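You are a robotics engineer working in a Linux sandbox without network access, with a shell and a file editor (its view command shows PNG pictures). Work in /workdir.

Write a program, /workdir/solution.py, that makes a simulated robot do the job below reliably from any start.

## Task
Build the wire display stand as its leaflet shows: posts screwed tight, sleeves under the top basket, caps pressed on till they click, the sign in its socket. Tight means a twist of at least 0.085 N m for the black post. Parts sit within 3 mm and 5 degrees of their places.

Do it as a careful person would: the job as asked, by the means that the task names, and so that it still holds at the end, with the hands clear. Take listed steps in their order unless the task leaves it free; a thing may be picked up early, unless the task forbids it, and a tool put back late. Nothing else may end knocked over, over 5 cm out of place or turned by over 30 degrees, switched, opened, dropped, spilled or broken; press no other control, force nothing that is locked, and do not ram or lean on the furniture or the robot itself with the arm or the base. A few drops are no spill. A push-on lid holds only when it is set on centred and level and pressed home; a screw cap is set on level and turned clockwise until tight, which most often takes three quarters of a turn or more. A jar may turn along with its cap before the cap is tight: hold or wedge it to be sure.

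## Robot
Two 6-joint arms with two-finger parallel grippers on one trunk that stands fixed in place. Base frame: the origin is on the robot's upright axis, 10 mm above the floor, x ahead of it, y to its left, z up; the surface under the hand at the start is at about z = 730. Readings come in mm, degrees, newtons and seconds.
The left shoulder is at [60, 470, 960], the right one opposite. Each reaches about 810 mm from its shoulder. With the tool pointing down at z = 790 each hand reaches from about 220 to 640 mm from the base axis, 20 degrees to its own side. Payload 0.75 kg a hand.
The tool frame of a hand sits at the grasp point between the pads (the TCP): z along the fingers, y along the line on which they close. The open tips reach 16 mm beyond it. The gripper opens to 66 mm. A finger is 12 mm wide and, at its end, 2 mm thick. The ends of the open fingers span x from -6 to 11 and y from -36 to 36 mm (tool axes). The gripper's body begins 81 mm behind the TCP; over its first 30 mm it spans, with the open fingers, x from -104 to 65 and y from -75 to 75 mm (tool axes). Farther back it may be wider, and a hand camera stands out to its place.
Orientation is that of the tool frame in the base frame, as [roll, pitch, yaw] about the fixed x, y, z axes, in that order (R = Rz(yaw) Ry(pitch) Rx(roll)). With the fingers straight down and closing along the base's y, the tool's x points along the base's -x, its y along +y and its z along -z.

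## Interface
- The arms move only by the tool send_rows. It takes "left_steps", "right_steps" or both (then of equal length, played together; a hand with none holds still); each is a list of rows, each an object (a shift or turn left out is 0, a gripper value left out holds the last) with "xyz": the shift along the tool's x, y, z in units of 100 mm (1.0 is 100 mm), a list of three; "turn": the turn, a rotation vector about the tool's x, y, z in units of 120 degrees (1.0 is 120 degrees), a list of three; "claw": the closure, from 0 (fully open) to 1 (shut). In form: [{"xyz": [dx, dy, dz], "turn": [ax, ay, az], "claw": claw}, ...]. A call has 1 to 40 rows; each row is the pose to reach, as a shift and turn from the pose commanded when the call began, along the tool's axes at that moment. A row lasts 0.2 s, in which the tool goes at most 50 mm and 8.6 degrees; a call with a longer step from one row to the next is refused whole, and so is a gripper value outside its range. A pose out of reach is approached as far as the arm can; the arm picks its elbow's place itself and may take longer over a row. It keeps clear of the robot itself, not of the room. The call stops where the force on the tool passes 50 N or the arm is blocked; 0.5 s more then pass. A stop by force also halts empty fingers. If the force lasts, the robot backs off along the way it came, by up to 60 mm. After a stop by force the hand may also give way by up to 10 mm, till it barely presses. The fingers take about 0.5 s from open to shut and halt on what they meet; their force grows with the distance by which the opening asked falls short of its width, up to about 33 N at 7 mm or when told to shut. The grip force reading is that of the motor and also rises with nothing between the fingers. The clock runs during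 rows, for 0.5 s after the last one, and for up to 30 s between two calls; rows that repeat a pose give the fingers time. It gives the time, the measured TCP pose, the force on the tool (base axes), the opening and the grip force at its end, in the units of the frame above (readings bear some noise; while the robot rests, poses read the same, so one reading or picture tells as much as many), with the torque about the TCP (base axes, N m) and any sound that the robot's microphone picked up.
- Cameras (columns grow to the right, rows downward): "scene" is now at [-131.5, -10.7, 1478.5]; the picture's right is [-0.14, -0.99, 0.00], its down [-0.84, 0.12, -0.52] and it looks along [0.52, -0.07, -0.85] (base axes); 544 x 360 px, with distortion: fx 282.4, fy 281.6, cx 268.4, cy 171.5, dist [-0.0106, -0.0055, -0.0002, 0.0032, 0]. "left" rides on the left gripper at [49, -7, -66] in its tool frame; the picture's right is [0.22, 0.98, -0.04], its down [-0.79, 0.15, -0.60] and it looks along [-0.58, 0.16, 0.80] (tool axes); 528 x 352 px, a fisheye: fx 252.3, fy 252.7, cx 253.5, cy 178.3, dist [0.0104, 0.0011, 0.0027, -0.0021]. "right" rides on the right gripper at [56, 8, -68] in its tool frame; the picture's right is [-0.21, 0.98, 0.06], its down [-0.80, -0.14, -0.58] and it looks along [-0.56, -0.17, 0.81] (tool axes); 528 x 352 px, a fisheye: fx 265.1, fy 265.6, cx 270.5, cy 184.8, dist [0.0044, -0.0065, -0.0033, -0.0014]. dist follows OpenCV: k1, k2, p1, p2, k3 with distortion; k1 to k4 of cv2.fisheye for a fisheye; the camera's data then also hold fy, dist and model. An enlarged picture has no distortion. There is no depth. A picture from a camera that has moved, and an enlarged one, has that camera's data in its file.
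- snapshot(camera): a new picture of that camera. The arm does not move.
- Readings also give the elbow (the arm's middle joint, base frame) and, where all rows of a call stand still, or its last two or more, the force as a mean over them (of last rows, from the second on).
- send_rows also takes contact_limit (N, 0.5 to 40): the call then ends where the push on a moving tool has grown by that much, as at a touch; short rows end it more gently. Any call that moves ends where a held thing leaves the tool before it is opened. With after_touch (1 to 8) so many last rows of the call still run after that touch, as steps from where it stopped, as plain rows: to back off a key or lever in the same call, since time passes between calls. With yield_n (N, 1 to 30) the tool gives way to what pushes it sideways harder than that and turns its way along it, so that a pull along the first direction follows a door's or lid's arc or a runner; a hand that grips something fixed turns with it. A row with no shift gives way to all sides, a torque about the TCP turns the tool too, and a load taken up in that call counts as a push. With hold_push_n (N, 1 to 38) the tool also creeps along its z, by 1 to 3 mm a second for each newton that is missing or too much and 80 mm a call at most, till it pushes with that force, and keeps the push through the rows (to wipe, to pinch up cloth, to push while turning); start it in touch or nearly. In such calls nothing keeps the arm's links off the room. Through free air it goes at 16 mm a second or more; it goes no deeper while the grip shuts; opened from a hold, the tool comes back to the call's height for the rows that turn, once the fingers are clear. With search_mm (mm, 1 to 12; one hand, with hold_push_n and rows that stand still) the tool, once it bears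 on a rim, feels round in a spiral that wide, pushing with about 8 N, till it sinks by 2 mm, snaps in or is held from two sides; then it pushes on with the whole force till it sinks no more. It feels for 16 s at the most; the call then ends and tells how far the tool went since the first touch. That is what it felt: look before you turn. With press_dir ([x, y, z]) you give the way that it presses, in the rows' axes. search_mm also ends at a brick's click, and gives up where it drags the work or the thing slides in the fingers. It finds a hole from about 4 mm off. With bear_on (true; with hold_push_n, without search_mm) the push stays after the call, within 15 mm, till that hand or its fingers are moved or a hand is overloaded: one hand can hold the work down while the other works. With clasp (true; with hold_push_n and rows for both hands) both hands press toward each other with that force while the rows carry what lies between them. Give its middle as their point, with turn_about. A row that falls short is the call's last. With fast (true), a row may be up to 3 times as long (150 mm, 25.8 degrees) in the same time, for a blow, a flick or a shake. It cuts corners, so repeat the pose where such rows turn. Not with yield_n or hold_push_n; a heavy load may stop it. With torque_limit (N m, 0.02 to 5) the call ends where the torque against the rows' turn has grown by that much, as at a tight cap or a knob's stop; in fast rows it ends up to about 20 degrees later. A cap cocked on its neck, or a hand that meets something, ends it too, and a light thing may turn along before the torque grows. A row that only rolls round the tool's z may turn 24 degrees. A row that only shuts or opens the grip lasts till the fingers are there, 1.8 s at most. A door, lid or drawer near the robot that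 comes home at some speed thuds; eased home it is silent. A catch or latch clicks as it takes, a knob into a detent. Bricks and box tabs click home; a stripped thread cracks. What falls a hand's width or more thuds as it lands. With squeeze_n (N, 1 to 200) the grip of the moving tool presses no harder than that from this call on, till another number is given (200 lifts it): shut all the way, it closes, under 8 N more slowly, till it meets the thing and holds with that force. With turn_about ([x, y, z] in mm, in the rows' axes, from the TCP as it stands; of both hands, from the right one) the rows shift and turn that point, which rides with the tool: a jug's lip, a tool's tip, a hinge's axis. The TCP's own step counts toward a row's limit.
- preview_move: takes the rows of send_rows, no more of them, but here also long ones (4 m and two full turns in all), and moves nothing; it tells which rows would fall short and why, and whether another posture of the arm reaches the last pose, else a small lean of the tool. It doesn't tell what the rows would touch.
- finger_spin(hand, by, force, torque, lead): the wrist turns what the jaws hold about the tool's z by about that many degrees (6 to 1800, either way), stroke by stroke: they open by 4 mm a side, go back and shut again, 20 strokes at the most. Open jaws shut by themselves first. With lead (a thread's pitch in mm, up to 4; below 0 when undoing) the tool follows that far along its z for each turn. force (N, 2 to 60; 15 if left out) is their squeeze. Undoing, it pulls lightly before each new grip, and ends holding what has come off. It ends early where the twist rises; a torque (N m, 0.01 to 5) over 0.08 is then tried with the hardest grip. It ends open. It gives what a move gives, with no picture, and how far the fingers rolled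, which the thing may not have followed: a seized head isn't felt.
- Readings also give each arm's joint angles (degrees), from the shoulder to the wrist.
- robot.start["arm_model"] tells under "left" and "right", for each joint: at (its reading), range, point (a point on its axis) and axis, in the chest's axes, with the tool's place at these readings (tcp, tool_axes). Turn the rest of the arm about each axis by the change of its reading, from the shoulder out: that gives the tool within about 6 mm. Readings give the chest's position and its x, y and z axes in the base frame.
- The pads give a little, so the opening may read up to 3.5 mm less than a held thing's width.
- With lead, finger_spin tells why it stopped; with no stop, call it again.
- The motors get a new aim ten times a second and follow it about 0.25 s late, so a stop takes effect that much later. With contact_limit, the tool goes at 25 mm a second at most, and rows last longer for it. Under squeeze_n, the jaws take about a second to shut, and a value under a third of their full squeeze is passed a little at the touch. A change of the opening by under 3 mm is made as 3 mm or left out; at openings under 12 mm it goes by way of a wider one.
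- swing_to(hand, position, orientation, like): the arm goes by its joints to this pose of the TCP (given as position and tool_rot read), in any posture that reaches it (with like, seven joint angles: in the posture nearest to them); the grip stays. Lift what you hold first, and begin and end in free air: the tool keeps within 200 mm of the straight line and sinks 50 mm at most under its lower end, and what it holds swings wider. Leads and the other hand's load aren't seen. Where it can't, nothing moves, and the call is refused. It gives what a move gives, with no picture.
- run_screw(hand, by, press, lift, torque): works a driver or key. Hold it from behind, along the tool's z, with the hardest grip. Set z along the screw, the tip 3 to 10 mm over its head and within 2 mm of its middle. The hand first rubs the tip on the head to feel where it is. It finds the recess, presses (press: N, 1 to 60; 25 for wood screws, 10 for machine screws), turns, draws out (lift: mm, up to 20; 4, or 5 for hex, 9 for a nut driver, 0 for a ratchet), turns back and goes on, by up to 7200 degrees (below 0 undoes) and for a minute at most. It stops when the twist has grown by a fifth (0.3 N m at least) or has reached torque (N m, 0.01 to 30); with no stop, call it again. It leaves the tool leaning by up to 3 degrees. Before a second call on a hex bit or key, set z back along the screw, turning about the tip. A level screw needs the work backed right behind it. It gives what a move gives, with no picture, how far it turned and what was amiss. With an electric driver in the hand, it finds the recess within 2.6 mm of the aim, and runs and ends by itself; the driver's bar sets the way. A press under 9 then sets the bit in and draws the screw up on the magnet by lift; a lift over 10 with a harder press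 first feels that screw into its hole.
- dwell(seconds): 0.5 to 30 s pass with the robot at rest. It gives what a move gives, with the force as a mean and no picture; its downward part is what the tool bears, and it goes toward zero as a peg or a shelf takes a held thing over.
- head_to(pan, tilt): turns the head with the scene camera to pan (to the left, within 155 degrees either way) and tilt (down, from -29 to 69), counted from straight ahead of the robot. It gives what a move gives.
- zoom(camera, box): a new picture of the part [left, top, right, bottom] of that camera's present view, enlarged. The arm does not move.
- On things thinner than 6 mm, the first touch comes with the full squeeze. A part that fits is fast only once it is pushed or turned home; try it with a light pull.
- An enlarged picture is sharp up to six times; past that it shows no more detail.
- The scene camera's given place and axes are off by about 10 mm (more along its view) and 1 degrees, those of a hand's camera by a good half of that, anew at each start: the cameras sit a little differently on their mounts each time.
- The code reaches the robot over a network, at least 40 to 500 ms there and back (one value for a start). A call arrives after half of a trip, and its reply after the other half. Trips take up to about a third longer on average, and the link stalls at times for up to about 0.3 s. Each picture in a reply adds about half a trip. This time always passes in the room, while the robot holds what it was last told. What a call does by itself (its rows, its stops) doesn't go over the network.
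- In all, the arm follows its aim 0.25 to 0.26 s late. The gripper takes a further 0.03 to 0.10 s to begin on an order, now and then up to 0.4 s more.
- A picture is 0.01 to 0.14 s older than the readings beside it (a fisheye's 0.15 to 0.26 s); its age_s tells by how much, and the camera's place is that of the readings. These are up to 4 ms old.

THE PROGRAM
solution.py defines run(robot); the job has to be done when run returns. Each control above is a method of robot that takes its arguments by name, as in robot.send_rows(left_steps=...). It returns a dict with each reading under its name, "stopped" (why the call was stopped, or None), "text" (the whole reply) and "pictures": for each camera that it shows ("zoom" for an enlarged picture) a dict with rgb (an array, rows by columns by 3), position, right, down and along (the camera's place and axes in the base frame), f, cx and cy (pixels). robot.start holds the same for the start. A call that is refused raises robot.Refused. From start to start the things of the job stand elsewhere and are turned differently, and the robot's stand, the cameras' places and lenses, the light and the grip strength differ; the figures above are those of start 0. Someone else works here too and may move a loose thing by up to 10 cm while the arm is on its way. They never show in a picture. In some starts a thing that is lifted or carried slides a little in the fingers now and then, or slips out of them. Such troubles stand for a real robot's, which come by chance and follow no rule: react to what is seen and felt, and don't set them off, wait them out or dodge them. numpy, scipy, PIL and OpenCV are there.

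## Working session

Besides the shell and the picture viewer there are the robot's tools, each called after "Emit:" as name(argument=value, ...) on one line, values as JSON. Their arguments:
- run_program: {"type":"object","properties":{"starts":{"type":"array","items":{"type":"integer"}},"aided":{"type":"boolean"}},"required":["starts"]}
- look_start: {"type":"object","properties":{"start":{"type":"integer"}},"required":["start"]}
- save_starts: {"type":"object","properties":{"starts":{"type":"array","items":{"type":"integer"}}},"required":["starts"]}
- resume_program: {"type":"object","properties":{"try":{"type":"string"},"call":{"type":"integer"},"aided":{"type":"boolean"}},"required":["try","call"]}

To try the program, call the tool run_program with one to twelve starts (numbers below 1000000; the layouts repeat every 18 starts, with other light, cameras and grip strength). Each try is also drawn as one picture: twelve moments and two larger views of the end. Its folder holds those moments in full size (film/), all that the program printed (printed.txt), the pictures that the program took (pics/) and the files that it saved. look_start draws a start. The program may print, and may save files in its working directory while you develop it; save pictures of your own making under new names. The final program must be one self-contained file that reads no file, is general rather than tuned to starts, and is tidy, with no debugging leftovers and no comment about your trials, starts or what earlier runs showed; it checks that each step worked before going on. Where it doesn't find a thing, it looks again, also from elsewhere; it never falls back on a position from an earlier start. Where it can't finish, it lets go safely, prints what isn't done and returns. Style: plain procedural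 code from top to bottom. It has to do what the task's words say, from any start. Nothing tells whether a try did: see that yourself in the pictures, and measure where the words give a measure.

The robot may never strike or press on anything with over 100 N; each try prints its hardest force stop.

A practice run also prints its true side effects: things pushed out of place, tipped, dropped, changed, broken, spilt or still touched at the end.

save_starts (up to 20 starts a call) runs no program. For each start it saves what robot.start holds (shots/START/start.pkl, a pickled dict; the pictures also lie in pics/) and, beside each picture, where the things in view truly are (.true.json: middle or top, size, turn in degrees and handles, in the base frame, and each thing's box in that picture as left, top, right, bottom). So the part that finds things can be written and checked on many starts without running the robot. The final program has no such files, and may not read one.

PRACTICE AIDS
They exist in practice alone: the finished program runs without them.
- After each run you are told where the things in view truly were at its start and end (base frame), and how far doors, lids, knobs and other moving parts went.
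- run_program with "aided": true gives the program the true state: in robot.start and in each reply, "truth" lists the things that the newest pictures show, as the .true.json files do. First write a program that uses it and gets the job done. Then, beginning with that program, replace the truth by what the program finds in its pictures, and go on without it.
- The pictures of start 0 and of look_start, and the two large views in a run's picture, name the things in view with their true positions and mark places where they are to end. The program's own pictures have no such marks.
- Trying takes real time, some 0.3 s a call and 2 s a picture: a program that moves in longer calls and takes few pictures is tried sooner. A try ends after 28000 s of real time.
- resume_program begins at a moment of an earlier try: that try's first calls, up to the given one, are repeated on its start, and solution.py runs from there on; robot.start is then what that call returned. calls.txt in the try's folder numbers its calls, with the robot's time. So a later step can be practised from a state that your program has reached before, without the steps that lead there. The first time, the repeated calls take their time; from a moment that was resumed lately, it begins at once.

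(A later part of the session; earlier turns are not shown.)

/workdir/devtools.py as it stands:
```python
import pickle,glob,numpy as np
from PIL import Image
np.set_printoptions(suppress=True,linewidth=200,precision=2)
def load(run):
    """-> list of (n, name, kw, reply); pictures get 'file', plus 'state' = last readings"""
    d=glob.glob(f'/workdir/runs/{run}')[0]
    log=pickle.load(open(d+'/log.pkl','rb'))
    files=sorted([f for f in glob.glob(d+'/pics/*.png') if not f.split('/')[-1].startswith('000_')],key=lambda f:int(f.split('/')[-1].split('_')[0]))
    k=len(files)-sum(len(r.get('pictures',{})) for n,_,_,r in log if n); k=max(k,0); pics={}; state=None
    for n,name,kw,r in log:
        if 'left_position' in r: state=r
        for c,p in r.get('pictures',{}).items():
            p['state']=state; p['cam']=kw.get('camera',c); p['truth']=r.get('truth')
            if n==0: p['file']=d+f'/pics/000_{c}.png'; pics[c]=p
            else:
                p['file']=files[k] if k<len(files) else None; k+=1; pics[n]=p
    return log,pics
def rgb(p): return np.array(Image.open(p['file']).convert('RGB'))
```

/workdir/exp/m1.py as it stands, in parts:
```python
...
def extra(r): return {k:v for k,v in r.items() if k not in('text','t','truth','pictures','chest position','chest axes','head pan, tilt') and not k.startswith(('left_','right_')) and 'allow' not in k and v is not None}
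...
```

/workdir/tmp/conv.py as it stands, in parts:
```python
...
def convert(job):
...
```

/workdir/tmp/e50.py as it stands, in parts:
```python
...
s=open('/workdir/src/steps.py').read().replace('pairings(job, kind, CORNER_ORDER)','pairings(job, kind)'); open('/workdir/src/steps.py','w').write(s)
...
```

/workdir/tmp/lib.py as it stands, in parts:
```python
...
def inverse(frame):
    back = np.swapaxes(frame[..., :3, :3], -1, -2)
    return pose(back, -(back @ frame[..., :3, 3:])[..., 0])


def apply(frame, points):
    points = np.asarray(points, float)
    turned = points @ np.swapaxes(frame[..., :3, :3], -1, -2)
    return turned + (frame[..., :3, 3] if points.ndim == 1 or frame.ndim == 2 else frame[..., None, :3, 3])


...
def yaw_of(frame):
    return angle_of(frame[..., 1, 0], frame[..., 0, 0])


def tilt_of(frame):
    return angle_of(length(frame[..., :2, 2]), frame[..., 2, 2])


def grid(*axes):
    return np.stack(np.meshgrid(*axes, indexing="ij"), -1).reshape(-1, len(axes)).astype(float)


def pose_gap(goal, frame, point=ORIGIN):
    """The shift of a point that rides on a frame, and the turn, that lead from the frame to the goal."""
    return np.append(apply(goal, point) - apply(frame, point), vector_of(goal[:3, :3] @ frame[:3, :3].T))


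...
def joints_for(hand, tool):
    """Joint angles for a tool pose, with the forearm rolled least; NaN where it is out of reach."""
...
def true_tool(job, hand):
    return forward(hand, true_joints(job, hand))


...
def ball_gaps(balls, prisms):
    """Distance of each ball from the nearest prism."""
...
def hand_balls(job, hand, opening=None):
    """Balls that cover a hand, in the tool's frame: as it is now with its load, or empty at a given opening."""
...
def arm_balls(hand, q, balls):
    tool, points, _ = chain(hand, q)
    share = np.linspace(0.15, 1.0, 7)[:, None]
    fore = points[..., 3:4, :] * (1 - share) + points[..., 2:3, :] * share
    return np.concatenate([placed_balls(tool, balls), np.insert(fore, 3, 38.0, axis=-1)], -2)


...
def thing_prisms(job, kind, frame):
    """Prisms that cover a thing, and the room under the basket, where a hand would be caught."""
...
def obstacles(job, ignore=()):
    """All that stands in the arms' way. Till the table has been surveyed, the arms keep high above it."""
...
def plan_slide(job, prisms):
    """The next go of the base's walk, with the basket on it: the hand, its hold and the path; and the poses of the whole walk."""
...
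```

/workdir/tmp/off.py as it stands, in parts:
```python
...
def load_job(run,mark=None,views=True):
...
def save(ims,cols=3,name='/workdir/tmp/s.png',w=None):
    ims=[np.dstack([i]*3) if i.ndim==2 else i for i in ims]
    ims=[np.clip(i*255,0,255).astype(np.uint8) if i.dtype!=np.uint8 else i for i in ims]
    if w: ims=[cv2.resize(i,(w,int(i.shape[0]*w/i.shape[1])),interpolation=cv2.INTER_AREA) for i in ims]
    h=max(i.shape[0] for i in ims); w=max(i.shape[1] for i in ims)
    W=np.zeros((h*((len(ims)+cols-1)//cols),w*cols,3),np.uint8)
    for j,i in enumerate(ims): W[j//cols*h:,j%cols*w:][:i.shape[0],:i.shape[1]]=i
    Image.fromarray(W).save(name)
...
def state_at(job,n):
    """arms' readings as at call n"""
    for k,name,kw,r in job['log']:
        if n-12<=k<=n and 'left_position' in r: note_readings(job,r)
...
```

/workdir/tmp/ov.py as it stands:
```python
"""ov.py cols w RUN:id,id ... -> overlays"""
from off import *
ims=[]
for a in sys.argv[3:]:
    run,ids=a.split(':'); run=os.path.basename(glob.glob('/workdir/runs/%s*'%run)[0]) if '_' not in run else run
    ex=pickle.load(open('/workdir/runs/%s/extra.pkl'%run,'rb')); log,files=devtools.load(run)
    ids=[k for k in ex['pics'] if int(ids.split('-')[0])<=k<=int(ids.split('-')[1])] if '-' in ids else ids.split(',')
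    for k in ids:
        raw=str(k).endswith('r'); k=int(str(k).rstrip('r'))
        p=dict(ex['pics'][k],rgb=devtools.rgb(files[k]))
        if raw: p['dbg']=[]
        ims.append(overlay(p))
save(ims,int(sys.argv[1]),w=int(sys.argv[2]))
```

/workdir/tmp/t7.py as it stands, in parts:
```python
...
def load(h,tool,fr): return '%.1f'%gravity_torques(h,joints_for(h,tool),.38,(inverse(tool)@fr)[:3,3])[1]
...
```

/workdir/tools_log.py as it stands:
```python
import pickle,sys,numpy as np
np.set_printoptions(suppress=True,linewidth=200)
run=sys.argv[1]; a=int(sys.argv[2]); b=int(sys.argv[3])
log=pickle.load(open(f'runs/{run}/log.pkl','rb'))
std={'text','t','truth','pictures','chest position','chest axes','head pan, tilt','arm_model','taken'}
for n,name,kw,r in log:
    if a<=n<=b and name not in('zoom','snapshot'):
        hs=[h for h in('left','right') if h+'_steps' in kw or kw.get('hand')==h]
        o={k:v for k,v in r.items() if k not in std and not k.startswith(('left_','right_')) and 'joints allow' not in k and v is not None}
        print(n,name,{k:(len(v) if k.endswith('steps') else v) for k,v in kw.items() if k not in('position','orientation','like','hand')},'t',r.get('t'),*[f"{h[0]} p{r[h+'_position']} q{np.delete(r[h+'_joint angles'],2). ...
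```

```bash
cd /workdir; ls -d runs/062_*; grep -v '  fit' runs/062_start223/notes.txt | tail -22 | cut -c1-200; echo; cat tmp/tr2.py | head -30; cat tmp/tr.py | head -20
```

```text
runs/062_start213
runs/062_start219
runs/062_start221
runs/062_start222
runs/062_start223
runs/062_start224
runs/062_start225
runs/062_start226
runs/062_start227
runs/062_start235
runs/062_start241
runs/062_start242
198 grip right base 14.40 [-0.37  0.   -1.02]
199 heard: thud
200 heard: thud
201 dragged right 14.40 [-6.86  6.06  0.  ] [-1.05  0.03  0.  ]
209 shelf base 0.81 [-3.28  6.31 -0.39  0.26 -0.06  3.55]
214 shelf basket 0.15 [ 1.12 33.6  -2.77  0.37  0.38 -0.72]
214 TROUBLE slide_base > drag_base <run_path>.Trouble: the base is not where it was slid to
220 shelf base 0.91 [-0.23 -0.02 -0.    0.21 -0.23  0.09]
225 shelf basket 0.20 [61.78  3.06 -2.34  0.08  0.37  0.1 ]
225 TROUBLE recover <run_path>.Trouble: the basket is nowhere to be seen
231 shelf base 0.94 [ 1.28  0.08 -0.52  0.23 -0.32  0.22]
236 shelf basket 0.18 [59.82  0.82  0.59  0.28  0.22 -0.74]
236 TROUBLE recover <run_path>.Trouble: the basket is nowhere to be seen
242 shelf base 0.91 [ 0.01  0.04 -0.74  0.17 -0.14  0.17]
247 shelf basket 0.16 [32.34 17.94 -0.22 -0.17  0.23  0.42]
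247 TROUBLE recover <run_path>.Trouble: the basket is nowhere to be seen
253 shelf base 0.93 [ 0.14 -0.21 -1.01  0.15 -0.24  0.12]
258 shelf basket 0.21 [64.79 -0.12 -1.34  0.07  0.28 -0.6 ]
258 TROUBLE recover <run_path>.Trouble: the basket is nowhere to be seen
264 shelf base 0.92 [ 0.34 -0.79 -0.39  0.21 -0.36  0.09]
269 shelf basket 0.15 [33.32 19.18  1.12  0.36  0.23 -0.41]
269 TROUBLE recover <run_path>.Trouble: the basket is nowhere to be seen

"""tr2.py RUN a thr name... : jumps in the true places of single things, with the mark before"""
import sys,pickle,numpy as np
d='/workdir/runs/%s/'%sys.argv[1]; log=pickle.load(open(d+'log.pkl','rb')); a,thr=int(sys.argv[2]),float(sys.argv[3]); last={}
marks=[(int(l.split()[0]),l.split()[2]) for l in open(d+'notes.txt') if ' MARK ' in l]
if a<0: a=dict((m,n) for n,m in marks).get('base',0)
for n,name,kw,r in log:
    for t in r.get('truth') or []:
        if 'centre' in t and any(w in t['name'] for w in sys.argv[4:]):
            v=np.array([*t['centre'],t.get('yaw',0)*2,t.get('tilt',0)]); k=t['name']
            if k in last and n>=a and np.linalg.norm(v-last[k][1])>thr: print(last[k][0],n,[m for j,m in [(0,'')]+marks if j<n][-1],k[-6:],((v-last[k][1])*[1,1,1,.5,1]).astype(int).tolist(),v[:2].astype(int))
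            last[k]=(n,v)
"""tr.py RUN a b name... : changes in the true places"""
import sys,pickle,numpy as np
log=pickle.load(open('/workdir/runs/%s/log.pkl'%sys.argv[1],'rb')); a,b=int(sys.argv[2]),int(sys.argv[3]); seen=set()
for n,name,kw,r in log:
    for t in r.get('truth') or []:
        if 'centre' in t and any(w in t['name'] for w in sys.argv[4:]):
            key=(t['name'],*t['centre'],t.get('turn',t.get('yaw')))
            if key not in seen and a<=n<=b: print(n,*key, t.get('size') if '-s' in sys.argv else '')
            seen.add(key)
```

```bash
cd /workdir && grep -v '  fit' runs/062_start221/notes.txt | grep -v "probe\|settle" | tail -42 | cut -c1-170
```

```text
455 found post [0.69, 0.6, 0.52, 0.42, 0.54, 0.43, 0.33, 0.29, 0.27] [0.66 0.62 0.65 0.59 0.64 0.15 0.65 0.35 0.5  0.   0.37 0.  ]
455 found sleeve [0.87, 0.76, 0.74, 0.62, 0.37, 0.32, 0.3, 0.3] [0.81 0.48 0.74 0.76 0.64 0.66 0.6  0.5  0.   0.   0.08 0.16]
455 found cap [0.94, 0.94, 0.93, 0.86, 0.28, 0.27, 0.26, 0.25] [0.72 0.79 0.61 0.68 0.67 0.72 0.61 0.72 0.19 0.13 0.13 0.37]
455 fixture moved (array([ 72., 234.]), 120) [-1.5 -9.   0.   0.   0.   0. ]
455 fixture moved (array([104.43, 108.65]), 70) [-11.93  -6.46   0.     0.     0.     0.74]
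462 identify post [0.52 0.61] [674.   196.3  779.16] 105.76
462 fetch post 0 left inf 165.81
462 relay post left 11.96 106.06 [676.76 197.23] 89.00 [512.29 293.96]
470 close in post [-0.23 -0.59 -1.39]
471 grip left post 12.90 [ 0.06 -0.    1.43]
486 fetch post 0 left 5.63 37.16
494 close in post [1.18 0.2  0.24]
495 TROUBLE fit_part > fetch > take > take_hold > grip <run_path>.Trouble: the left hand does not get hold of the post (0.0 mm)
503 shelf base 0.76 [ 0.56  0.13 -0.03 -0.   -0.17 -0.  ]
508 shelf basket 0.57 [ 0.03 -0.65  0.05 -0.12 -0.07  0.06]
518 identify post [0.65 0.66] [391.39 223.03 749.64] 90.93
518 fetch post 0 left 14.38 34.83
526 TROUBLE fit_part > fetch > take > take_hold > close_in <run_path>.Trouble: the post is not where it was
533 shelf base 0.80 [ 0.15  0.06  0.11  0.03 -0.06  0.03]
538 shelf basket 0.59 [-0.04  0.04 -0.2  -0.06  0.01 -0.07]
546 identify post [0.71 0.67] [395.47 220.84 751.53] 92.11
546 fetch post 0 left 15.02 35.64
553 TROUBLE fit_part > fetch > take > take_hold > close_in <run_path>.Trouble: the post is not where it was
560 shelf base 0.80 [-0.24 -0.1  -0.24  0.03 -0.08  0.07]
565 shelf basket 0.57 [ 0.29 -0.15 -0.24 -0.02  0.03 -0.03]
573 identify post [0.53 0.43] [392.9  224.38 750.86] 90.52
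573 fetch post 0 left 15.18 32.03
583 close in post [ 0.17  0.36 -0.68]
584 grip left post 13.90 [ 0.63 -0.    0.41]
585 MARK has-post0
591 refused it found no way there; nothing moved
593 refused it found no way there; nothing moved
748 seen [ 3.05 -0.06 -5.49] [ 0.38 -1.3  -0.05]
763 seen [-0.91  3.3  -2.71] [-2.41 -0.09  0.  ]
774 TROUBLE fit_part > insert <run_path>.Trouble: the post does not go onto its seat
784 shelf base 0.73 [-0.44  0.75  2.25  0.67  0.74  0.08]
790 shelf basket 0.68 [-0.16  0.1  -1.04  0.36 -0.14 -0.24]
797 refused it found no way there; nothing moved
958 TROUBLE fit_part > insert <run_path>.Trouble: the post does not go onto its seat
963 refused it found no way there; nothing moved
967 TROUBLE empty_hands > put > stance_for <run_path>.Trouble: the left hand cannot set the post down as it holds it
carry_out:3025 > succeeds:3011 > trace:3049 RuntimeError: too many troubles
```

```bash
cd /workdir && cp solution_061.py solution.py; ls -la runs/062_start213 runs/062_start223 | head -30; grep -v '  fit' runs/062_start223/notes.txt | sed -n '1,200p' | grep -n "" | sed -n '/MARK place/,/201 dragged/p' | cut -c1-220; cd tmp; python tr.py 062_start223 150 215 base basket; cd ..; python tools_log.py 062_start223 196 203 | cut -c1-220
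```

```text
runs/062_start213:
total 280
drwxr-xr-x   4 agent agent   4096 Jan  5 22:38 .
drwxr-xr-x 235 agent agent  12288 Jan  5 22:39 ..
drwxr-xr-x   2 agent agent  69632 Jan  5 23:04 .link
drwxr-xr-x   2 agent agent  20480 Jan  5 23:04 pics
-rw-r--r--   1 agent agent     41 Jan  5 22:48 printed.txt
-rw-r--r--   1 agent agent 166622 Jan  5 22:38 solution.py

runs/062_start223:
total 4732
drwxr-xr-x   4 agent agent    4096 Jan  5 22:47 .
drwxr-xr-x 235 agent agent   12288 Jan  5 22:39 ..
-rw-r--r--   1 agent agent    5142 Jan  1  1970 calls.txt
-rw-r--r--   1 agent agent 2179968 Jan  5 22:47 extra.pkl
drwxr-xr-x   2 agent agent    4096 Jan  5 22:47 film
-rw-r--r--   1 agent agent 1414351 Jan  1  1970 film.png
-rw-r--r--   1 agent agent 1035677 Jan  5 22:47 log.pkl
-rw-r--r--   1 agent agent    3697 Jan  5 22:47 notes.txt
drwxr-xr-x   2 agent agent    4096 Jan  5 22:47 pics
-rw-r--r--   1 agent agent     327 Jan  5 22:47 printed.txt
-rw-r--r--   1 agent agent  166622 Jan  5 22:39 solution.py
14:154 MARK place
15:154 relay basket left 3.52 0.00 [435.48  40.51] 0.00 [581.2   90.55]
16:167 close in basket [0.61 0.05 0.61]
17:168 grip left basket 3.40 [-0.41 -0.   -0.76]
18:185 MARK park
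19:185 MARK uncover
20:185 walk right 7.55 3 [-123.16  -36.6     0.      0.     -0.    -44.98] 30.07
21:197 close in base [-0.51  0.1   1.07]
22:198 grip right base 14.40 [-0.37  0.   -1.02]
23:199 heard: thud
24:200 heard: thud
25:201 dragged right 14.40 [-6.86  6.06  0.  ] [-1.05  0.03  0.  ]
168 top basket 435.0 38.0 757.0 -86.0 
169 top basket 437.0 37.0 824.0 -86.0 
172 top basket 436.0 42.0 831.0 -86.0 
174 top basket 569.0 57.0 904.0 -42.0 
175 top basket 569.0 57.0 905.0 -42.0 
176 top basket 582.0 87.0 864.0 12.0 
178 top basket 583.0 87.0 864.0 12.0 
180 top basket 581.0 91.0 812.0 12.0 
181 top basket 580.0 89.0 797.0 12.0 
199 stand base 481.0 56.0 778.0 -121.0 
199 top basket 137.0 95.0 251.0 36.0 
200 stand base 477.0 58.0 778.0 -121.0 
200 top basket 235.0 161.0 46.0 36.0 
201 stand base 476.0 61.0 778.0 -121.0 
203 top basket 234.0 161.0 46.0 36.0 
215 top basket 234.0 162.0 46.0 36.0 
196 send_rows {'right_steps': 8} t 257.4 r p[566.4,-25.3,805.1] q[38.4,61.1,43.0,12.8,49.1,-23.2] F[1.7,1.9,2.8] M[-0.21,0.08,0.04] w31.9 g0.0 {}
197 send_rows {'right_steps': 1} t 258.2 r p[567.1,-26.7,801.7] q[38.3,61.4,43.0,12.8,49.1,-23.3] F[-9.2,-5.7,1.8] M[0.04,-0.18,-0.01] w31.9 g0.1 {}
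198 send_rows {'right_steps': 1, 'squeeze_n': 200} t 259.5 r p[566.7,-27.1,801.2] q[38.3,61.4,43.0,12.8,49.3,-23.3] F[1.6,2.2,0.2] M[-0.12,0.03,-0.02] w14.4 g33.0 {}
199 send_rows {'right_steps': 37} t 267.6 r p[382.2,-11.9,802.1] q[63.2,42.5,80.9,-35.7,44.1,77.8] F[5.7,8.1,-0.6] M[0.21,-0.08,0.0] w14.4 g33.2 {'heard': 'thud'}
200 send_rows {'right_steps': 4} t 269.0 r p[377.6,-9.3,802.3] q[63.9,42.8,80.4,-35.5,45.1,78.3] F[-4.7,-10.0,2.0] M[0.18,-0.08,0.01] w14.4 g32.4 {'heard': 'thud'}
201 send_rows {'right_steps': 4} t 270.4 r p[375.9,-6.1,802.2] q[64.3,43.2,79.7,-35.7,45.7,78.7] F[-2.7,-10.9,3.1] M[0.17,0.11,-0.02] w14.4 g33.2 {}
202 send_rows {'right_steps': 1, 'squeeze_n': 200} t 271.8 r p[375.2,-5.1,802.3] q[64.4,43.2,79.6,-35.7,45.7,78.2] F[1.3,3.5,0.8] M[-0.14,-0.03,-0.1] w32.3 g0.0 {}
203 send_rows {'right_steps': 11} t 274.6 r p[374.7,-4.5,863.9] q[64.4,37.3,77.4,-31.6,52.6,71.9] F[0.1,1.1,-6.1] M[0.2,-0.09,0.13] w32.3 g0.1 {}
```

```bash
cd /workdir && grep -v '  fit' runs/062_start221/notes.txt | grep -v "found\|probe" | sed -n '/MARK place/,/455 fixture/p' | cut -c1-170; cd tmp; python tr.py 062_start221 150 500 base basket post | cut -c1-100 | awk 'NR<60'
```

```text
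187 MARK place
187 relay basket right 7.37 0.00 [426.91  -2.62] 0.00 [587.02 -55.57]
199 close in basket [-0.08  0.01  0.48]
200 grip right basket 3.40 [ 0.11  0.   -0.48]
215 MARK park
215 MARK uncover
215 move sleeve [ 489.68 -147.56  744.72]
215 relay sleeve right 1.45 0.00 [ 489.68 -147.56] 0.00 [ 416. -246.]
226 close in sleeve [-0.75  0.56 -0.85]
227 grip right sleeve 19.40 [-0.3  0.   0.9]
239 walk left 6.42 3 [-132.94   65.05    0.     -0.      0.     23.87] 17.92
250 close in base [ 0.13 -0.17  1.18]
251 grip left base 15.00 [-0.56  0.   -1.06]
252 stop stopped in row 36 (left hand): the held thing left the tool; the commanded pose is now the measured one
252 TROUBLE slide_base > drag_base <run_path>.Trouble: the base is stuck
261 shelf base 0.75 [25.59 -4.83 -0.69 -0.25 -0.21 -0.73]
269 shelf basket 0.62 [13.16 -6.04  0.32  1.03 -0.37 -3.99]
270 walk left 4.45 2 [-24.08  11.42   0.     0.    -0.     0.85] 5.96
281 close in base [ 0.36 -0.67  0.29]
282 grip left base 15.00 [-0.61  0.   -0.23]
285 dragged left 15.00 [-9.  -4.3  0. ] [ 0.06 -2.2   0.  ]
291 shelf base 0.72 [-1.54 -3.07  0.13  0.16 -0.08 -1.23]
296 shelf basket 0.71 [ 0.96 -0.92 -0.15 -0.   -0.21 -0.33]
297 slid [ 0.08 -2.05  0.04 -0.   -0.   -0.41] 163.06 [-0.96  0.92 -0.13 -0.08  0.19  0.36]
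297 relay basket right 1.91 0.15 [476.19   2.77] 0.05 [460.14   9.88]
308 close in basket [ 0.34  0.27 -0.12]
309 grip right basket 3.40 [-0.04 -0.    0.13]
322 walk right 2.90 1 [-81.15 -18.59   0.     0.    -0.   -38.99] 0.07
331 close in base [-0.16 -0.25  0.01]
332 grip right base 14.60 [ 0.23  0.   -0.01]
337 dragged right 15.00 [0.44 0.72 0.  ] [ 5.49 -3.7   0.  ]
345 shelf base 0.77 [ 8.63 -5.87 -0.66  0.35 -0.4  -4.65]
350 shelf basket 0.68 [-1.82  0.08 -0.52  0.16 -0.13 -3.62]
351 slid [-5.19  4.36  0.24 -0.03 -0.01  4.04] 12.88 [ 1.77 -0.1   0.42 -0.17  0.18  3.6 ]
351 walk left 1.00 1 [-4.75  4.08  0.    0.    0.    3.02] 0.07
359 close in base [ 0.29 -0.33  0.27]
360 grip left base 14.60 [-0.36  0.   -0.28]
361 dragged left 15.00 [0. 0. 0.] [-1.01  0.76  0.  ]
368 shelf base 0.80 [ 0.49 -0.34  0.81  0.32  0.16  0.51]
373 shelf basket 0.67 [-0.31  0.16 -0.18 -0.12 -0.   -0.15]
374 slid [-0.6   0.67 -0.21  0.   -0.03  0.08] 1.19 [ 0.31 -0.19  0.21  0.14  0.05  0.14]
374 MARK base
374 MARK layout
374 fetch post 0 left 3.13 36.00
382 close in post [-0.9  -0.7   0.13]
383 grip left post 13.90 [ 0.42 -0.   -0.47]
384 stop stopped in row 13 (left hand): the held thing left the tool; the commanded pose is now the measured one
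384 TROUBLE fit_part > fetch > take > rise > slide_to <run_path>.Trouble: the left hand was stopped
393 shelf base 0.79 [-0.24 -0.03  0.03  0.   -0.09 -0.03]
398 shelf basket 0.58 [ 0.04  0.25 -0.12 -0.16  0.2  -0.03]
455 fixture moved (array([ 72., 234.]), 120) [-1.5 -9.   0.   0.   0.   0. ]
200 top basket 426.0 -2.0 754.0 -77.0 
201 top basket 426.0 -2.0 819.0 -77.0 
204 top basket 499.0 51.0 920.0 -118.0 
205 top basket 499.0 51.0 921.0 -118.0 
206 top basket 587.0 -57.0 860.0 -170.0 
207 top basket 589.0 -54.0 865.0 -170.0 
210 top basket 585.0 -56.0 810.0 -170.0 
211 top basket 587.0 -56.0 795.0 -170.0 
212 top basket 587.0 -56.0 794.0 -170.0 
228 top basket 589.0 -54.0 799.0 -171.0 
231 top basket 588.0 -56.0 794.0 -170.0 
252 stand base 500.0 9.0 775.0 -57.0 
252 top basket 497.0 -9.0 794.0 -151.0 
282 stand base 499.0 9.0 775.0 -57.0 
282 top basket 497.0 -8.0 794.0 -151.0 
283 stand base 481.0 21.0 775.0 -57.0 
283 top basket 480.0 3.0 794.0 -151.0 
284 stand base 480.0 22.0 775.0 -56.0 
284 top basket 479.0 3.0 794.0 -151.0 
285 stand base 476.0 23.0 775.0 -56.0 
285 top basket 475.0 4.0 794.0 -150.0 
286 stand base 475.0 23.0 775.0 -56.0 
310 top basket 477.0 3.0 862.0 -151.0 
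311 top basket 477.0 4.0 862.0 -151.0 
313 top basket 459.0 10.0 859.0 -146.0 
314 top basket 460.0 10.0 860.0 -146.0 
317 top basket 460.0 10.0 809.0 -146.0 
318 top basket 459.0 11.0 795.0 -146.0 
319 top basket 460.0 11.0 794.0 -146.0 
333 stand base 407.0 -5.0 775.0 -95.0 
333 top basket 386.0 -4.0 794.0 171.0 
334 stand base 406.0 -5.0 775.0 -95.0 
334 top basket 385.0 -4.0 794.0 171.0 
335 stand base 396.0 1.0 775.0 -100.0 
335 top basket 375.0 4.0 795.0 166.0 
336 stand base 397.0 1.0 775.0 -100.0 
336 top basket 376.0 4.0 794.0 167.0 
337 stand base 399.0 0.0 775.0 -99.0 
337 top basket 378.0 3.0 794.0 168.0 
361 stand base 395.0 3.0 775.0 -96.0 
361 top basket 374.0 5.0 794.0 170.0 
383 black post 673.0 186.0 818.0 166.0 
384 black post 677.0 250.0 770.0 180.0 
471 black post 677.0 249.0 771.0 180.0 
472 black post 676.0 248.0 842.0 180.0 
475 black post 619.0 261.0 863.0 -99.0 
476 black post 566.0 284.0 871.0 -65.0 
477 black post 466.0 268.0 826.0 -61.0 
478 black post 465.0 268.0 826.0 -61.0 
480 black post 464.0 271.0 767.0 -60.0 
481 black post 467.0 268.0 768.0 -61.0 
482 black post 467.0 269.0 756.0 -61.0 
483 black post 469.0 265.0 752.0 -61.0 
495 black post 473.0 269.0 752.0 -61.0 
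```

```bash
cd /workdir && ls runs/062_start223/film; for s in 213 219 222 224 225 226 227 235 241 242; do echo "$s $(ls runs/062_start$s/pics | cut -d_ -f1 | sort -n | tail -1) $(ls -lt --time-style=+%T runs/062_start$s/pics | sed -n 2p | awk '{print $6}') $(tr '\n' ' ' < runs/062_start$s/printed.txt)"; done; cd tmp; cat > t91.py <<'E'
from off import *
job=load_job('062_start223','uncover',False)
state_at(job,198)
bk=job['basket']; base=job['base']
print('park',pose_gap(bk['pose'],base['pose']), job['parking'][:3,3], yaw_of(job['parking']))
plan=plan_slide(job,obstacles(job,[base,bk]))
print(plan['hand'],plan['cost'],plan['tool'][:3,3],tilt_of(plan['tool']))
hand='right'
held=inverse(true_tool(job,hand))@base['pose']
print('true tool',true_tool(job,hand)[:3,3],tilt_of(true_tool(job,hand)))
for fr in plan['path'][::2]:
    q=joints_for(hand,fr@inverse(held))
    b=arm_balls(hand,q,hand_balls(job,hand,15))
    g=ball_gaps(b,thing_prisms(job,'basket',fr@job['parking']))
    print(fr[:2,3],round(yaw_of(fr)),q,g.min().round(1),g.argmin())
ims=[job['pic'](k)['rgb'] for k in job['ex']['pics'] if 183<=k<=210]
print([k for k in job['ex']['pics'] if 183<=k<=210])
save(ims[:6],3,w=420)
E
python t91.py
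```

```text
00_0s.png
01_24s.png
02_42s.png
03_66s.png
04_89s.png
05_108s.png
06_138s.png
07_171s.png
08_218s.png
09_272s.png
10_318s.png
11_377s.png
213 1211 00:00:00 Setback: the sleeve is not where it was. 
219 1311 00:00:00 
222 1235 00:00:00 Setback: the basket is not where it was. 
224 1394 00:00:00 Setback: no hand can move the cap as it has to. Setback: no hand can move the cap as it has to. Setback: the sleeve is not where it was. 
225 1348 00:00:00 
226 1344 00:00:00 Setback: the cap is not where it was. 
227 1291 00:00:00 
235 1280 00:00:00 
241 1215 00:00:00 
242 1352 00:00:00 
park [-19.89  -3.53  39.24  -0.11  -0.46  90.41] [ -0.87 -20.23  39.21] 90.41254808174513
right 7.549935139094227 [564.48 -19.47 804.63] 149.92738416234303
true tool [566.24 -20.34 804.22] 150.09653236671176
[599.25  96.02] -78 [ 38.91  61.2   43.27  12.52  47.64 -24.46] 34.9 4
[581.99  93.81] -86 [ 42.63  53.99  57.7    5.77  38.74 -10.36] 34.9 4
[564.41  89.28] -94 [46.77 49.34 66.98 -4.45 33.96  8.45] 34.9 4
[546.09  82.34] -102 [ 51.26  46.25  73.12 -16.32  33.01  29.85] 34.9 4
[525.24  74.48] -110 [ 55.79  44.25  77.08 -25.89  35.03  48.87] 34.9 4
[501.66  66.84] -117 [ 60.23  42.98  79.59 -31.93  38.57  63.81] 34.9 4
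[476.09  59.42] -123 [ 64.57  42.29  80.97 -35.2   42.89  75.64] 34.9 4
[185, 192, 195, 209, 210]
```

View /workdir/tmp/s.png

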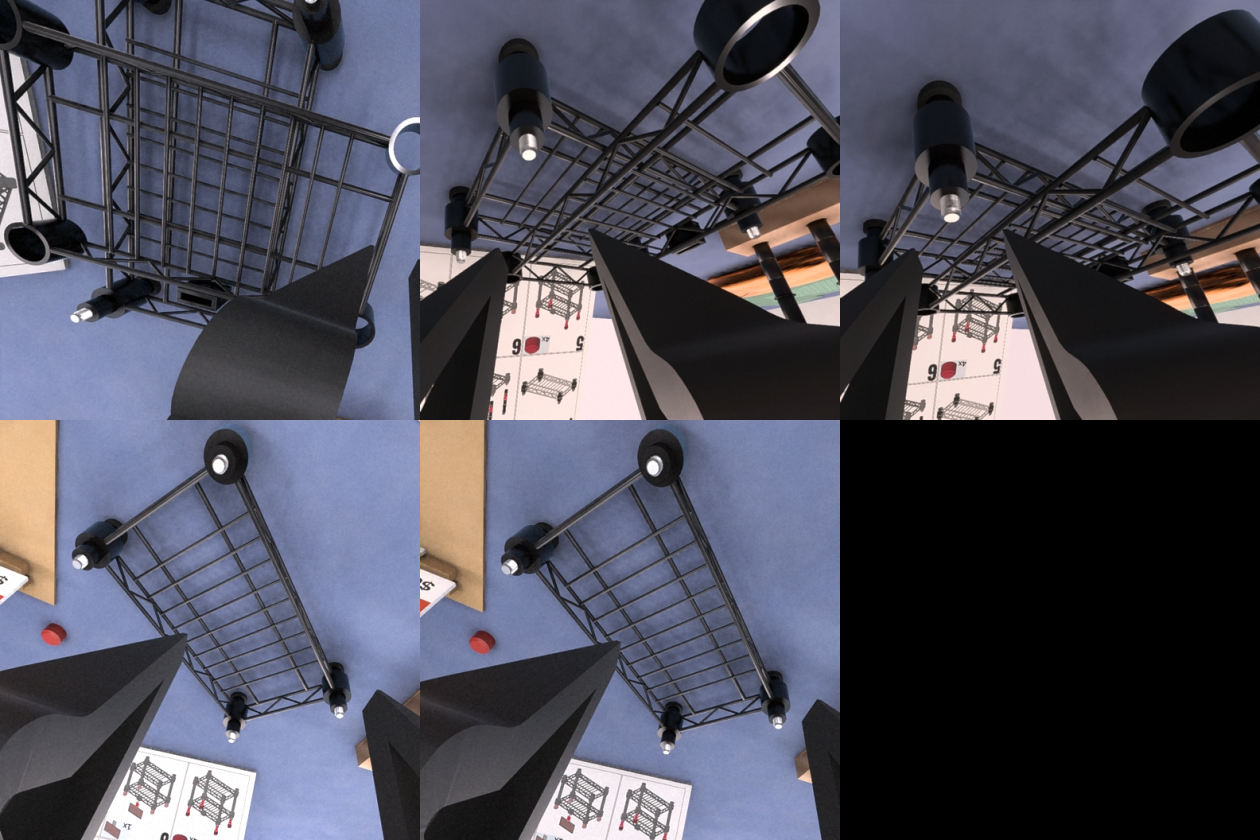

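```bash
cd /workdir/tmp && cat > t92.py <<'E'
import pickle,glob,os,numpy as np
rows=[];ev=[]
for d in sorted(glob.glob('/workdir/runs/0[456]*')):
    if not os.path.exists(d+'/log.pkl') or not os.path.exists(d+'/notes.txt'): continue
    notes=[l.split() for l in open(d+'/notes.txt') if l[0].isdigit()]
    marks={l[2]:int(l[0]) for l in notes if l[1]=='MARK'}
    if 'park' not in marks: continue
    log=pickle.load(open(d+'/log.pkl','rb'))
    end=marks.get('sleeve2',10**6); base=None; last=None
    for n,name,kw,r in log:
        T={t['name']:t for t in r.get('truth') or [] if 'centre' in t}
        if not('stand base' in T and 'top basket' in T) or 'left_width' not in r: continue
        if not marks['park']<=n<=end: continue
        if min(abs(r['left_width']-3.4),abs(r['right_width']-3.4))<2: last=None; continue
        b,k=T['stand base'],T['top basket']; a=np.radians(b['yaw']); dd=np.subtract(k['centre'],b['centre'])
        rel=np.array([dd[0]*np.cos(a)+dd[1]*np.sin(a),-dd[0]*np.sin(a)+dd[1]*np.cos(a),dd[2],(k['yaw']-b['yaw'])%180-90,k['tilt']])
        rows.append((d[-12:],n,r['t'],*rel,*b['centre'][:2]))
        if last is not None and (np.abs(rel-last[1])>[3,3,2.5,2.5,1.5]).any():
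            ev.append((d[-12:],last[0],n,int(np.hypot(*np.subtract(b['centre'][:2],last[2]))),last[1].round().astype(int).tolist(),(rel-last[1]).round().astype(int).tolist()))
        last=(n,rel,b['centre'][:2])
pickle.dump((rows,ev),open('park.pkl','wb'))
print(len(rows),len({r[0] for r in rows}),len(ev),'base still:',sum(e[3]<3 for e in ev))
for e in [e for e in ev if e[3]<3][:45]: print(*e)
E
time python t92.py
```

```text
81621 142 131 base still: 20
/041_start41 164 165 0 [-1, -19, 19, 0, 0] [0, 0, 4, 0, 3]
/041_start41 166 168 0 [-1, -18, 23, 0, 3] [22, -18, -4, -1, -3]
/043_start95 185 186 0 [1, -17, 19, 0, 0] [0, 0, 4, 0, 3]
/043_start95 187 189 0 [1, -17, 23, 0, 3] [22, -20, -4, -1, -3]
045_start110 369 370 1 [11, -6, 20, -4, 0] [-1, -3, 0, 0, 0]
045_start113 191 192 0 [1, -19, 19, 0, 0] [1, 0, 3, 0, 2]
045_start113 193 195 1 [2, -20, 23, 0, 2] [19, -19, -4, -1, -2]
045_start118 244 245 2 [-3, -24, 20, 1, 0] [0, 9, 0, 3, 0]
045_start119 678 679 0 [0, -22, 19, 0, 0] [0, 0, -1, -1, 2]
047_start155 500 501 1 [-2, -22, 19, 1, 0] [0, 6, 0, 3, 0]
048_start167 215 216 0 [1, -18, 19, 0, 0] [-1, 1, 5, 0, 4]
048_start167 217 219 0 [0, -17, 24, 0, 4] [25, -17, -5, 0, -4]
057_start185 194 195 0 [1, -17, 19, 0, 0] [-1, 1, 4, 0, 3]
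057_start185 196 198 0 [0, -16, 23, 0, 3] [1, -1, -4, 0, -3]
057_start193 458 459 0 [-6, -21, 20, 2, 0] [4, -2, 0, -2, 0]
057_start193 637 638 1 [-1, -20, 20, 2, 0] [3, 3, 1, 0, 2]
060_start203 289 290 0 [0, -16, 19, 1, 0] [0, 0, 3, 0, 2]
060_start203 291 293 0 [0, -16, 23, 1, 2] [13, -13, -4, 0, -2]
062_start221 227 228 0 [2, -19, 19, 0, 0] [-2, 2, 5, -1, 4]
062_start221 229 231 0 [0, -16, 24, -1, 4] [2, -1, -5, 1, -4]
real	0m29.399s
user	0m27.634s
sys	0m0.331s
```

```bash
cd /workdir/tmp && python - <<'E'
import pickle,numpy as np
rows,ev=pickle.load(open('park.pkl','rb'))
big=[e for e in ev if e[3]>=3 and (np.abs(e[5])>[9,9,2,8,1.5]).any()]
print(len([e for e in ev if e[3]>=3]),len(big))
for e in big: print(int(e[0].split('start')[1])%18,*e)
print([ (e[0][-7:],e[3],e[5]) for e in ev if int(e[0].split('start')[1])%18==7])
E
cd ..; python - <<'E'
from PIL import Image
a=[Image.open('/workdir/runs/062_start223/film/'+f).convert('RGB') for f in ('08_218s.png','09_272s.png')]
print(a[0].size)
S=Image.new('RGB',(a[0].width*2,a[0].height)); S.paste(a[0],(0,0)); S.paste(a[1],(a[0].width,0)); S.save('/workdir/tmp/s.png')
E
```

```text
111 9
3 /043_start93 309 310 110 [-9, -1, 19, -3, 0] [17, -2, 0, 11, 0]
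2 045_start110 342 343 139 [0, -18, 20, 1, 0] [10, 9, 0, -5, 0]
3 045_start111 202 203 125 [2, -1, 19, 5, 1] [19, -2, 0, 11, -1]
13 055_start193 222 223 5 [-7, -22, 20, 3, 0] [15, -9, 0, -5, 0]
13 057_start193 638 639 4 [1, -17, 21, 2, 2] [-3, 0, -1, 1, -2]
17 057_start197 199 200 97 [-1, -19, 20, 0, 0] [3, -33, 0, 4, 0]
5 062_start221 251 252 120 [2, -18, 19, 0, 0] [11, 5, 0, -4, 0]
7 062_start223 198 199 125 [-1, -21, 19, 0, 0] [145, -294, -546, 67, 65]
7 062_start223 199 200 4 [144, -315, -527, 67, 65] [-107, 54, -205, 0, -51]
[('start97', 114, [0, -2, 0, -4, 0]), ('start97', 52, [1, -2, 0, 3, 0]), ('tart115', 108, [2, -2, 0, -5, 0]), ('tart133', 117, [3, -4, 0, -2, 0]), ('tart169', 126, [2, -1, 0, -4, 0]), ('tart169', 59, [1, -6, 0, 1, 0]), ('tart187', 75, [0, -2, 0, -6, 0]), ('tart205', 129, [1, -2, 0, -3, 0]), ('tart205', 4, [0, -6, 0, 3, 0]), ('tart223', 125, [145, -294, -546, 67, 65]), ('tart223', 4, [-107, 54, -205, 0, -51])]
(640, 400)
```

View /workdir/tmp/s.png

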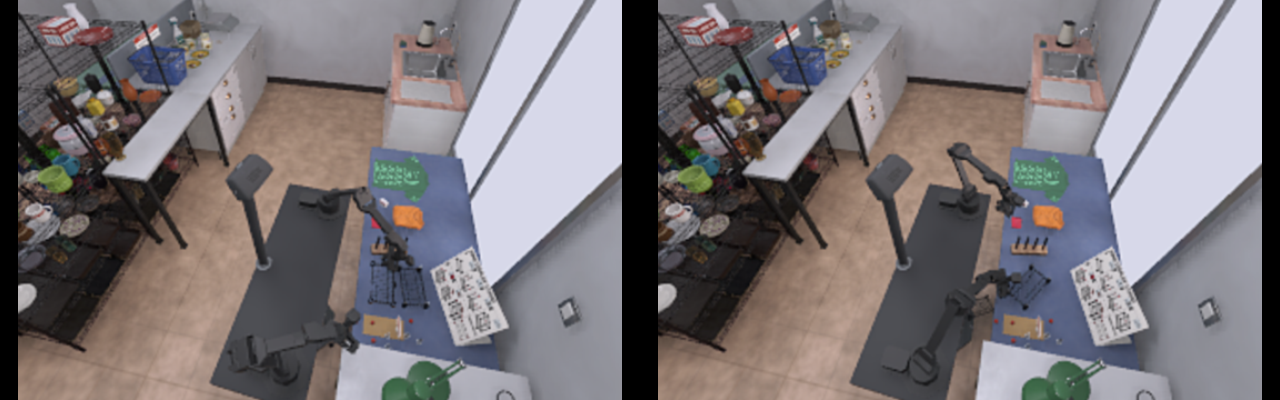

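```bash
cd /workdir && awk '$1>=470 && $1<=640' runs/062_start221/notes.txt | cut -c1-150 | grep -v "shelf\|fit base\|fit basket" | head -48; cd tmp; python tr.py 062_start221 483 640 post | head -24; python ov.py 4 330 062_start221:486,492,526,583,587,600,601,606 >/dev/null 2>&1; python - <<'E'
import pickle
ex=pickle.load(open('/workdir/runs/062_start221/extra.pkl','rb'))
print([(k,p['hand'][0]) for k,p in ex['pics'].items() if 470<k<625])
E
```

```text
470 close in post [-0.23 -0.59 -1.39]
471 grip left post 12.90 [ 0.06 -0.    1.43]
474   fit 474 post 0.48 64 [ 0.09 -0.1  -0.22] [-5.11  0.3   0.11]
479   fit 479 post 0.66 90 [-0.27 -1.16  0.  ] [-0.05 -0.11  0.6 ]
486   fit 486 post 0.65 130 [-0.26  0.43  0.01] [ 3.28  4.43 -0.1 ]
486 fetch post 0 left 5.63 37.16
490   fit 490 post 0.51 101 [0.07 0.58 0.  ] [ 1.42 -0.05  0.21]
493   fit 493 post 0.43 87 [-0.03 -0.49  0.  ] [0.46 0.   0.16]
494 close in post [1.18 0.2  0.24]
495 TROUBLE fit_part > fetch > take > take_hold > grip <run_path>.Trouble: the left hand does not get hold of the post (0.0 mm)
504   fit 504 base 0.89 575 [ 0.14  0.09 -0.01] [-0.01 -0.15  0.08]
509   fit 509 basket 0.70 898 [-0.06 -0.02  0.01] [ 0.11 -0.06  0.34]
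518 identify post [0.65 0.66] [391.39 223.03 749.64] 90.93
518   fit 513 post 0.68 144 [-0.15 -0.34 -0.01] [ 0.32 -2.36  0.7 ]
518   fit 518 post 0.65 106 [-0.18  0.38 -0.  ] [ 0.26  0.12 -0.36]
518 fetch post 0 left 14.38 34.83
523   fit 523 post 0.63 152 [0.04 0.33 0.  ] [-1.06  0.38  0.61]
526   fit 526 post 0.40 146 [-0.05  0.41 -0.02] [-1.3  -0.02 -0.25]
526 TROUBLE fit_part > fetch > take > take_hold > close_in <run_path>.Trouble: the post is not where it was
534   fit 534 base 0.93 485 [ 0.04  0.08 -0.03] [-0.05 -0.19  0.24]
539   fit 539 basket 0.67 822 [-0.09 -0.    0.06] [ 0.03 -0.18  0.31]
546 identify post [0.71 0.67] [395.47 220.84 751.53] 92.11
546   fit 543 post 0.71 130 [-0.7   0.84  0.01] [ 0.27  2.37 -0.59]
546   fit 546 post 0.70 134 [ 0.04  0.09 -0.  ] [ 0.26 -0.1   0.3 ]
546 fetch post 0 left 15.02 35.64
550   fit 550 post 0.60 145 [ 0.11 -0.29  0.  ] [-0.56 -0.16  1.03]
553   fit 553 post 0.40 143 [-0.13  0.57 -0.05] [-1.4  -0.46  0.99]
553 TROUBLE fit_part > fetch > take > take_hold > close_in <run_path>.Trouble: the post is not where it was
561   fit 561 base 0.94 570 [ 0.06  0.09 -0.02] [-0.05 -0.18 -0.11]
566   fit 566 basket 0.65 759 [ 0.03 -0.03  0.02] [ 0.12 -0.13  0.2 ]
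573 identify post [0.53 0.43] [392.9  224.38 750.86] 90.52
573   fit 570 post 0.70 134 [-1.13  1.57 -0.01] [ 0.28 -2.9  -0.39]
573   fit 573 post 0.36 79 [0.06 0.07 0.  ] [-0.31  0.17 -0.18]
573 fetch post 0 left 15.18 32.03
578   fit 578 post 0.63 150 [-0.12 -0.79  0.  ] [-0.87  0.68  0.75]
581   fit 581 post 0.43 147 [-0.02  0.11  0.  ] [-1.27 -0.16  0.38]
583 close in post [ 0.17  0.36 -0.68]
584 grip left post 13.90 [ 0.63 -0.    0.41]
585 MARK has-post0
587   fit 587 post 0.49 137 [-1.4  -4.54  0.12] [ 8.56 -3.08 22.34]
591 refused it found no way there; nothing moved
593 refused it found no way there; nothing moved
601   fit 600 post 0.56 68 [0.56 3.53 0.74] [ -9.72   2.55 -11.3 ]
601   fit 600 base 0.64 134 [-0.    0.07 -0.03] [ 0.19  0.16 -0.42]
601   fit 601 post 0.92 56 [2.13 5.36 0.46] [-15.56   5.07   2.33]
601   fit 601 base 0.82 398 [-0.03  0.05 -0.11] [-0.15  0.6   0.87]
605   fit 604 post 0.73 70 [ 0.35 -0.39 -0.11] [0.8  0.27 0.1 ]
605   fit 604 base 0.73 125 [-0.    0.03  0.04] [-0.05 -0.13  0.06]
483 black post 469.0 265.0 752.0 -61.0 
495 black post 473.0 269.0 752.0 -61.0 
584 black post 473.0 270.0 752.0 -61.0 
585 black post 472.0 270.0 822.0 -61.0 
588 black post 469.0 273.0 831.0 -62.0 
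589 black post 458.0 284.0 861.0 -64.0 
590 black post 405.0 182.0 883.0 -58.0 
592 black post 467.0 9.0 870.0 68.0 
594 black post 470.0 -47.0 888.0 147.0 
595 black post 443.0 -103.0 930.0 -162.0 
596 black post 443.0 -103.0 929.0 -162.0 
602 black post 440.0 -111.0 892.0 -163.0 
606 black post 440.0 -110.0 883.0 -163.0 
607 black post 440.0 -111.0 879.0 -163.0 
608 black post 438.0 -113.0 888.0 -163.0 
609 black post 438.0 -113.0 889.0 -163.0 
612 black post 440.0 -111.0 884.0 -164.0 
613 black post 439.0 -111.0 882.0 -163.0 
614 black post 440.0 -111.0 883.0 -163.0 
615 black post 441.0 -111.0 884.0 -163.0 
616 black post 440.0 -109.0 882.0 -163.0 
617 black post 440.0 -110.0 882.0 -163.0 
619 black post 442.0 -111.0 879.0 -163.0 
620 black post 442.0 -113.0 891.0 -163.0 
[(474, 'l'), (479, 'l'), (486, 'l'), (490, 'l'), (493, 'l'), (503, 'l'), (504, 'l'), (508, 'l'), (509, 'l'), (513, 'l'), (518, 'l'), (523, 'l'), (526, 'l'), (533, 'l'), (534, 'l'), (538, 'l'), (539, 'l'), (543, 'l'), (546, 'l'), (550, 'l'), (553, 'l'), (560, 'l'), (561, 'l'), (565, 'l'), (566, 'l'), (570, 'l'), (573, 'l'), (578, 'l'), (581, 'l'), (587, 'l'), (600, 'l'), (601, 'r'), (604, 'l'), (605, 'r'), (610, 'l'), (611, 'r'), (622, 'l'), (623, 'r')]
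```

```bash
cd /workdir/tmp && python ov.py 4 350 062_start221:474,486,490,493,526,587,600,601 2>&1 | tail -2; cd ..; python tools_log.py 062_start221 494 495 | cut -c1-200;  python tools_log.py 062_start221 583 584 | cut -c1-200; cd tmp; python - <<'E'
from off import *
job=load_job('062_start221','has-post0',False)
print('table',job['table'])
for n in (471,494,583):
    state_at(job,n); t=true_tool(job,'left'); print(n,t[:3,3],'z',t[:3,2],'y',t[:3,1],'tips',apply(t,grid((-3,8),(0,),(16,)))[:,2])
for n,name,kw,r in job['log']:
    if n in (471,472,478,480,483,495,584,585,590,596,602):
        print(n,[(t['centre'],t['tilt'],t['yaw'],t['foot_top_z']) for t in r.get('truth') or [] if t['name']=='black post' and t['centre'][2]!=818])
print(job['left']['load']['held'])
E
```

```text
494 send_rows {'left_steps': 10} t 734.5 l p[394.9,213.6,758.9] q[54.3,35.8,111.5,-60.3,44.8,-50.1] F[-3.3,2.8,4.9] M[0.14,-0.03,0.15] w33.7 g0.0 {}
495 send_rows {'left_steps': 1, 'squeeze_n': 200} t 735.4 l p[395.1,213.2,758.9] q[54.3,35.8,111.5,-60.5,44.7,-50.1] F[-0.1,1.7,-0.2] M[-0.18,-0.04,-0.12] w0.0 g25.9 {}
583 send_rows {'left_steps': 1} t 861.1 l p[506.1,289.1,757.5] q[14.5,58.8,57.8,18.4,88.0,-142.5] F[14.9,-5.2,0.9] M[0.12,0.21,-0.08] w33.7 g0.1 {}
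584 send_rows {'left_steps': 1, 'squeeze_n': 200} t 862.5 l p[505.6,290.2,757.6] q[14.5,58.8,57.9,18.3,88.1,-142.3] F[-6.8,1.0,0.6] M[-0.03,-0.22,0.09] w13.9 g32.9 {}
table 742.6741195148419
471 [679.09 280.94 765.12] z [ 0.2  -0.45 -0.87] y [0.98 0.01 0.22] tips [752.46 747.65]
494 [394.93 219.86 757.5 ] z [ 0.52  0.3  -0.8 ] y [ 0.51 -0.86  0.  ] tips [742.91 749.52]
583 [508.69 287.25 761.8 ] z [-0.46 -0.26 -0.85] y [ 0.49 -0.87  0.  ] tips [749.82 744.  ]
471 [([677.0, 249.0, 771.0], 107, 180.0, [739.0, 803.0])]
472 [([676.0, 248.0, 842.0], 107, 180.0, [810.0, 874.0])]
478 [([465.0, 268.0, 826.0], 88, -61.0, [813.0, 838.0])]
480 [([464.0, 271.0, 767.0], 88, -60.0, [755.0, 778.0])]
483 [([469.0, 265.0, 752.0], 89, -61.0, [737.0, 767.0])]
495 [([473.0, 269.0, 752.0], 89, -61.0, [737.0, 766.0])]
584 [([473.0, 270.0, 752.0], 89, -61.0, [737.0, 766.0])]
585 [([472.0, 270.0, 822.0], 88, -61.0, [808.0, 837.0])]
590 [([405.0, 182.0, 883.0], 96, -58.0, [863.0, 904.0])]
596 [([443.0, -103.0, 929.0], 175, -162.0, [857.0, 1002.0])]
602 [([440.0, -111.0, 892.0], 177, -163.0, [820.0, 965.0])]
[[   0.51    0.04    0.86 -106.67]
 [   0.09   -1.     -0.      0.05]
 [   0.85    0.07   -0.51   78.59]
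 [   0.      0.      0.      1.  ]]
```

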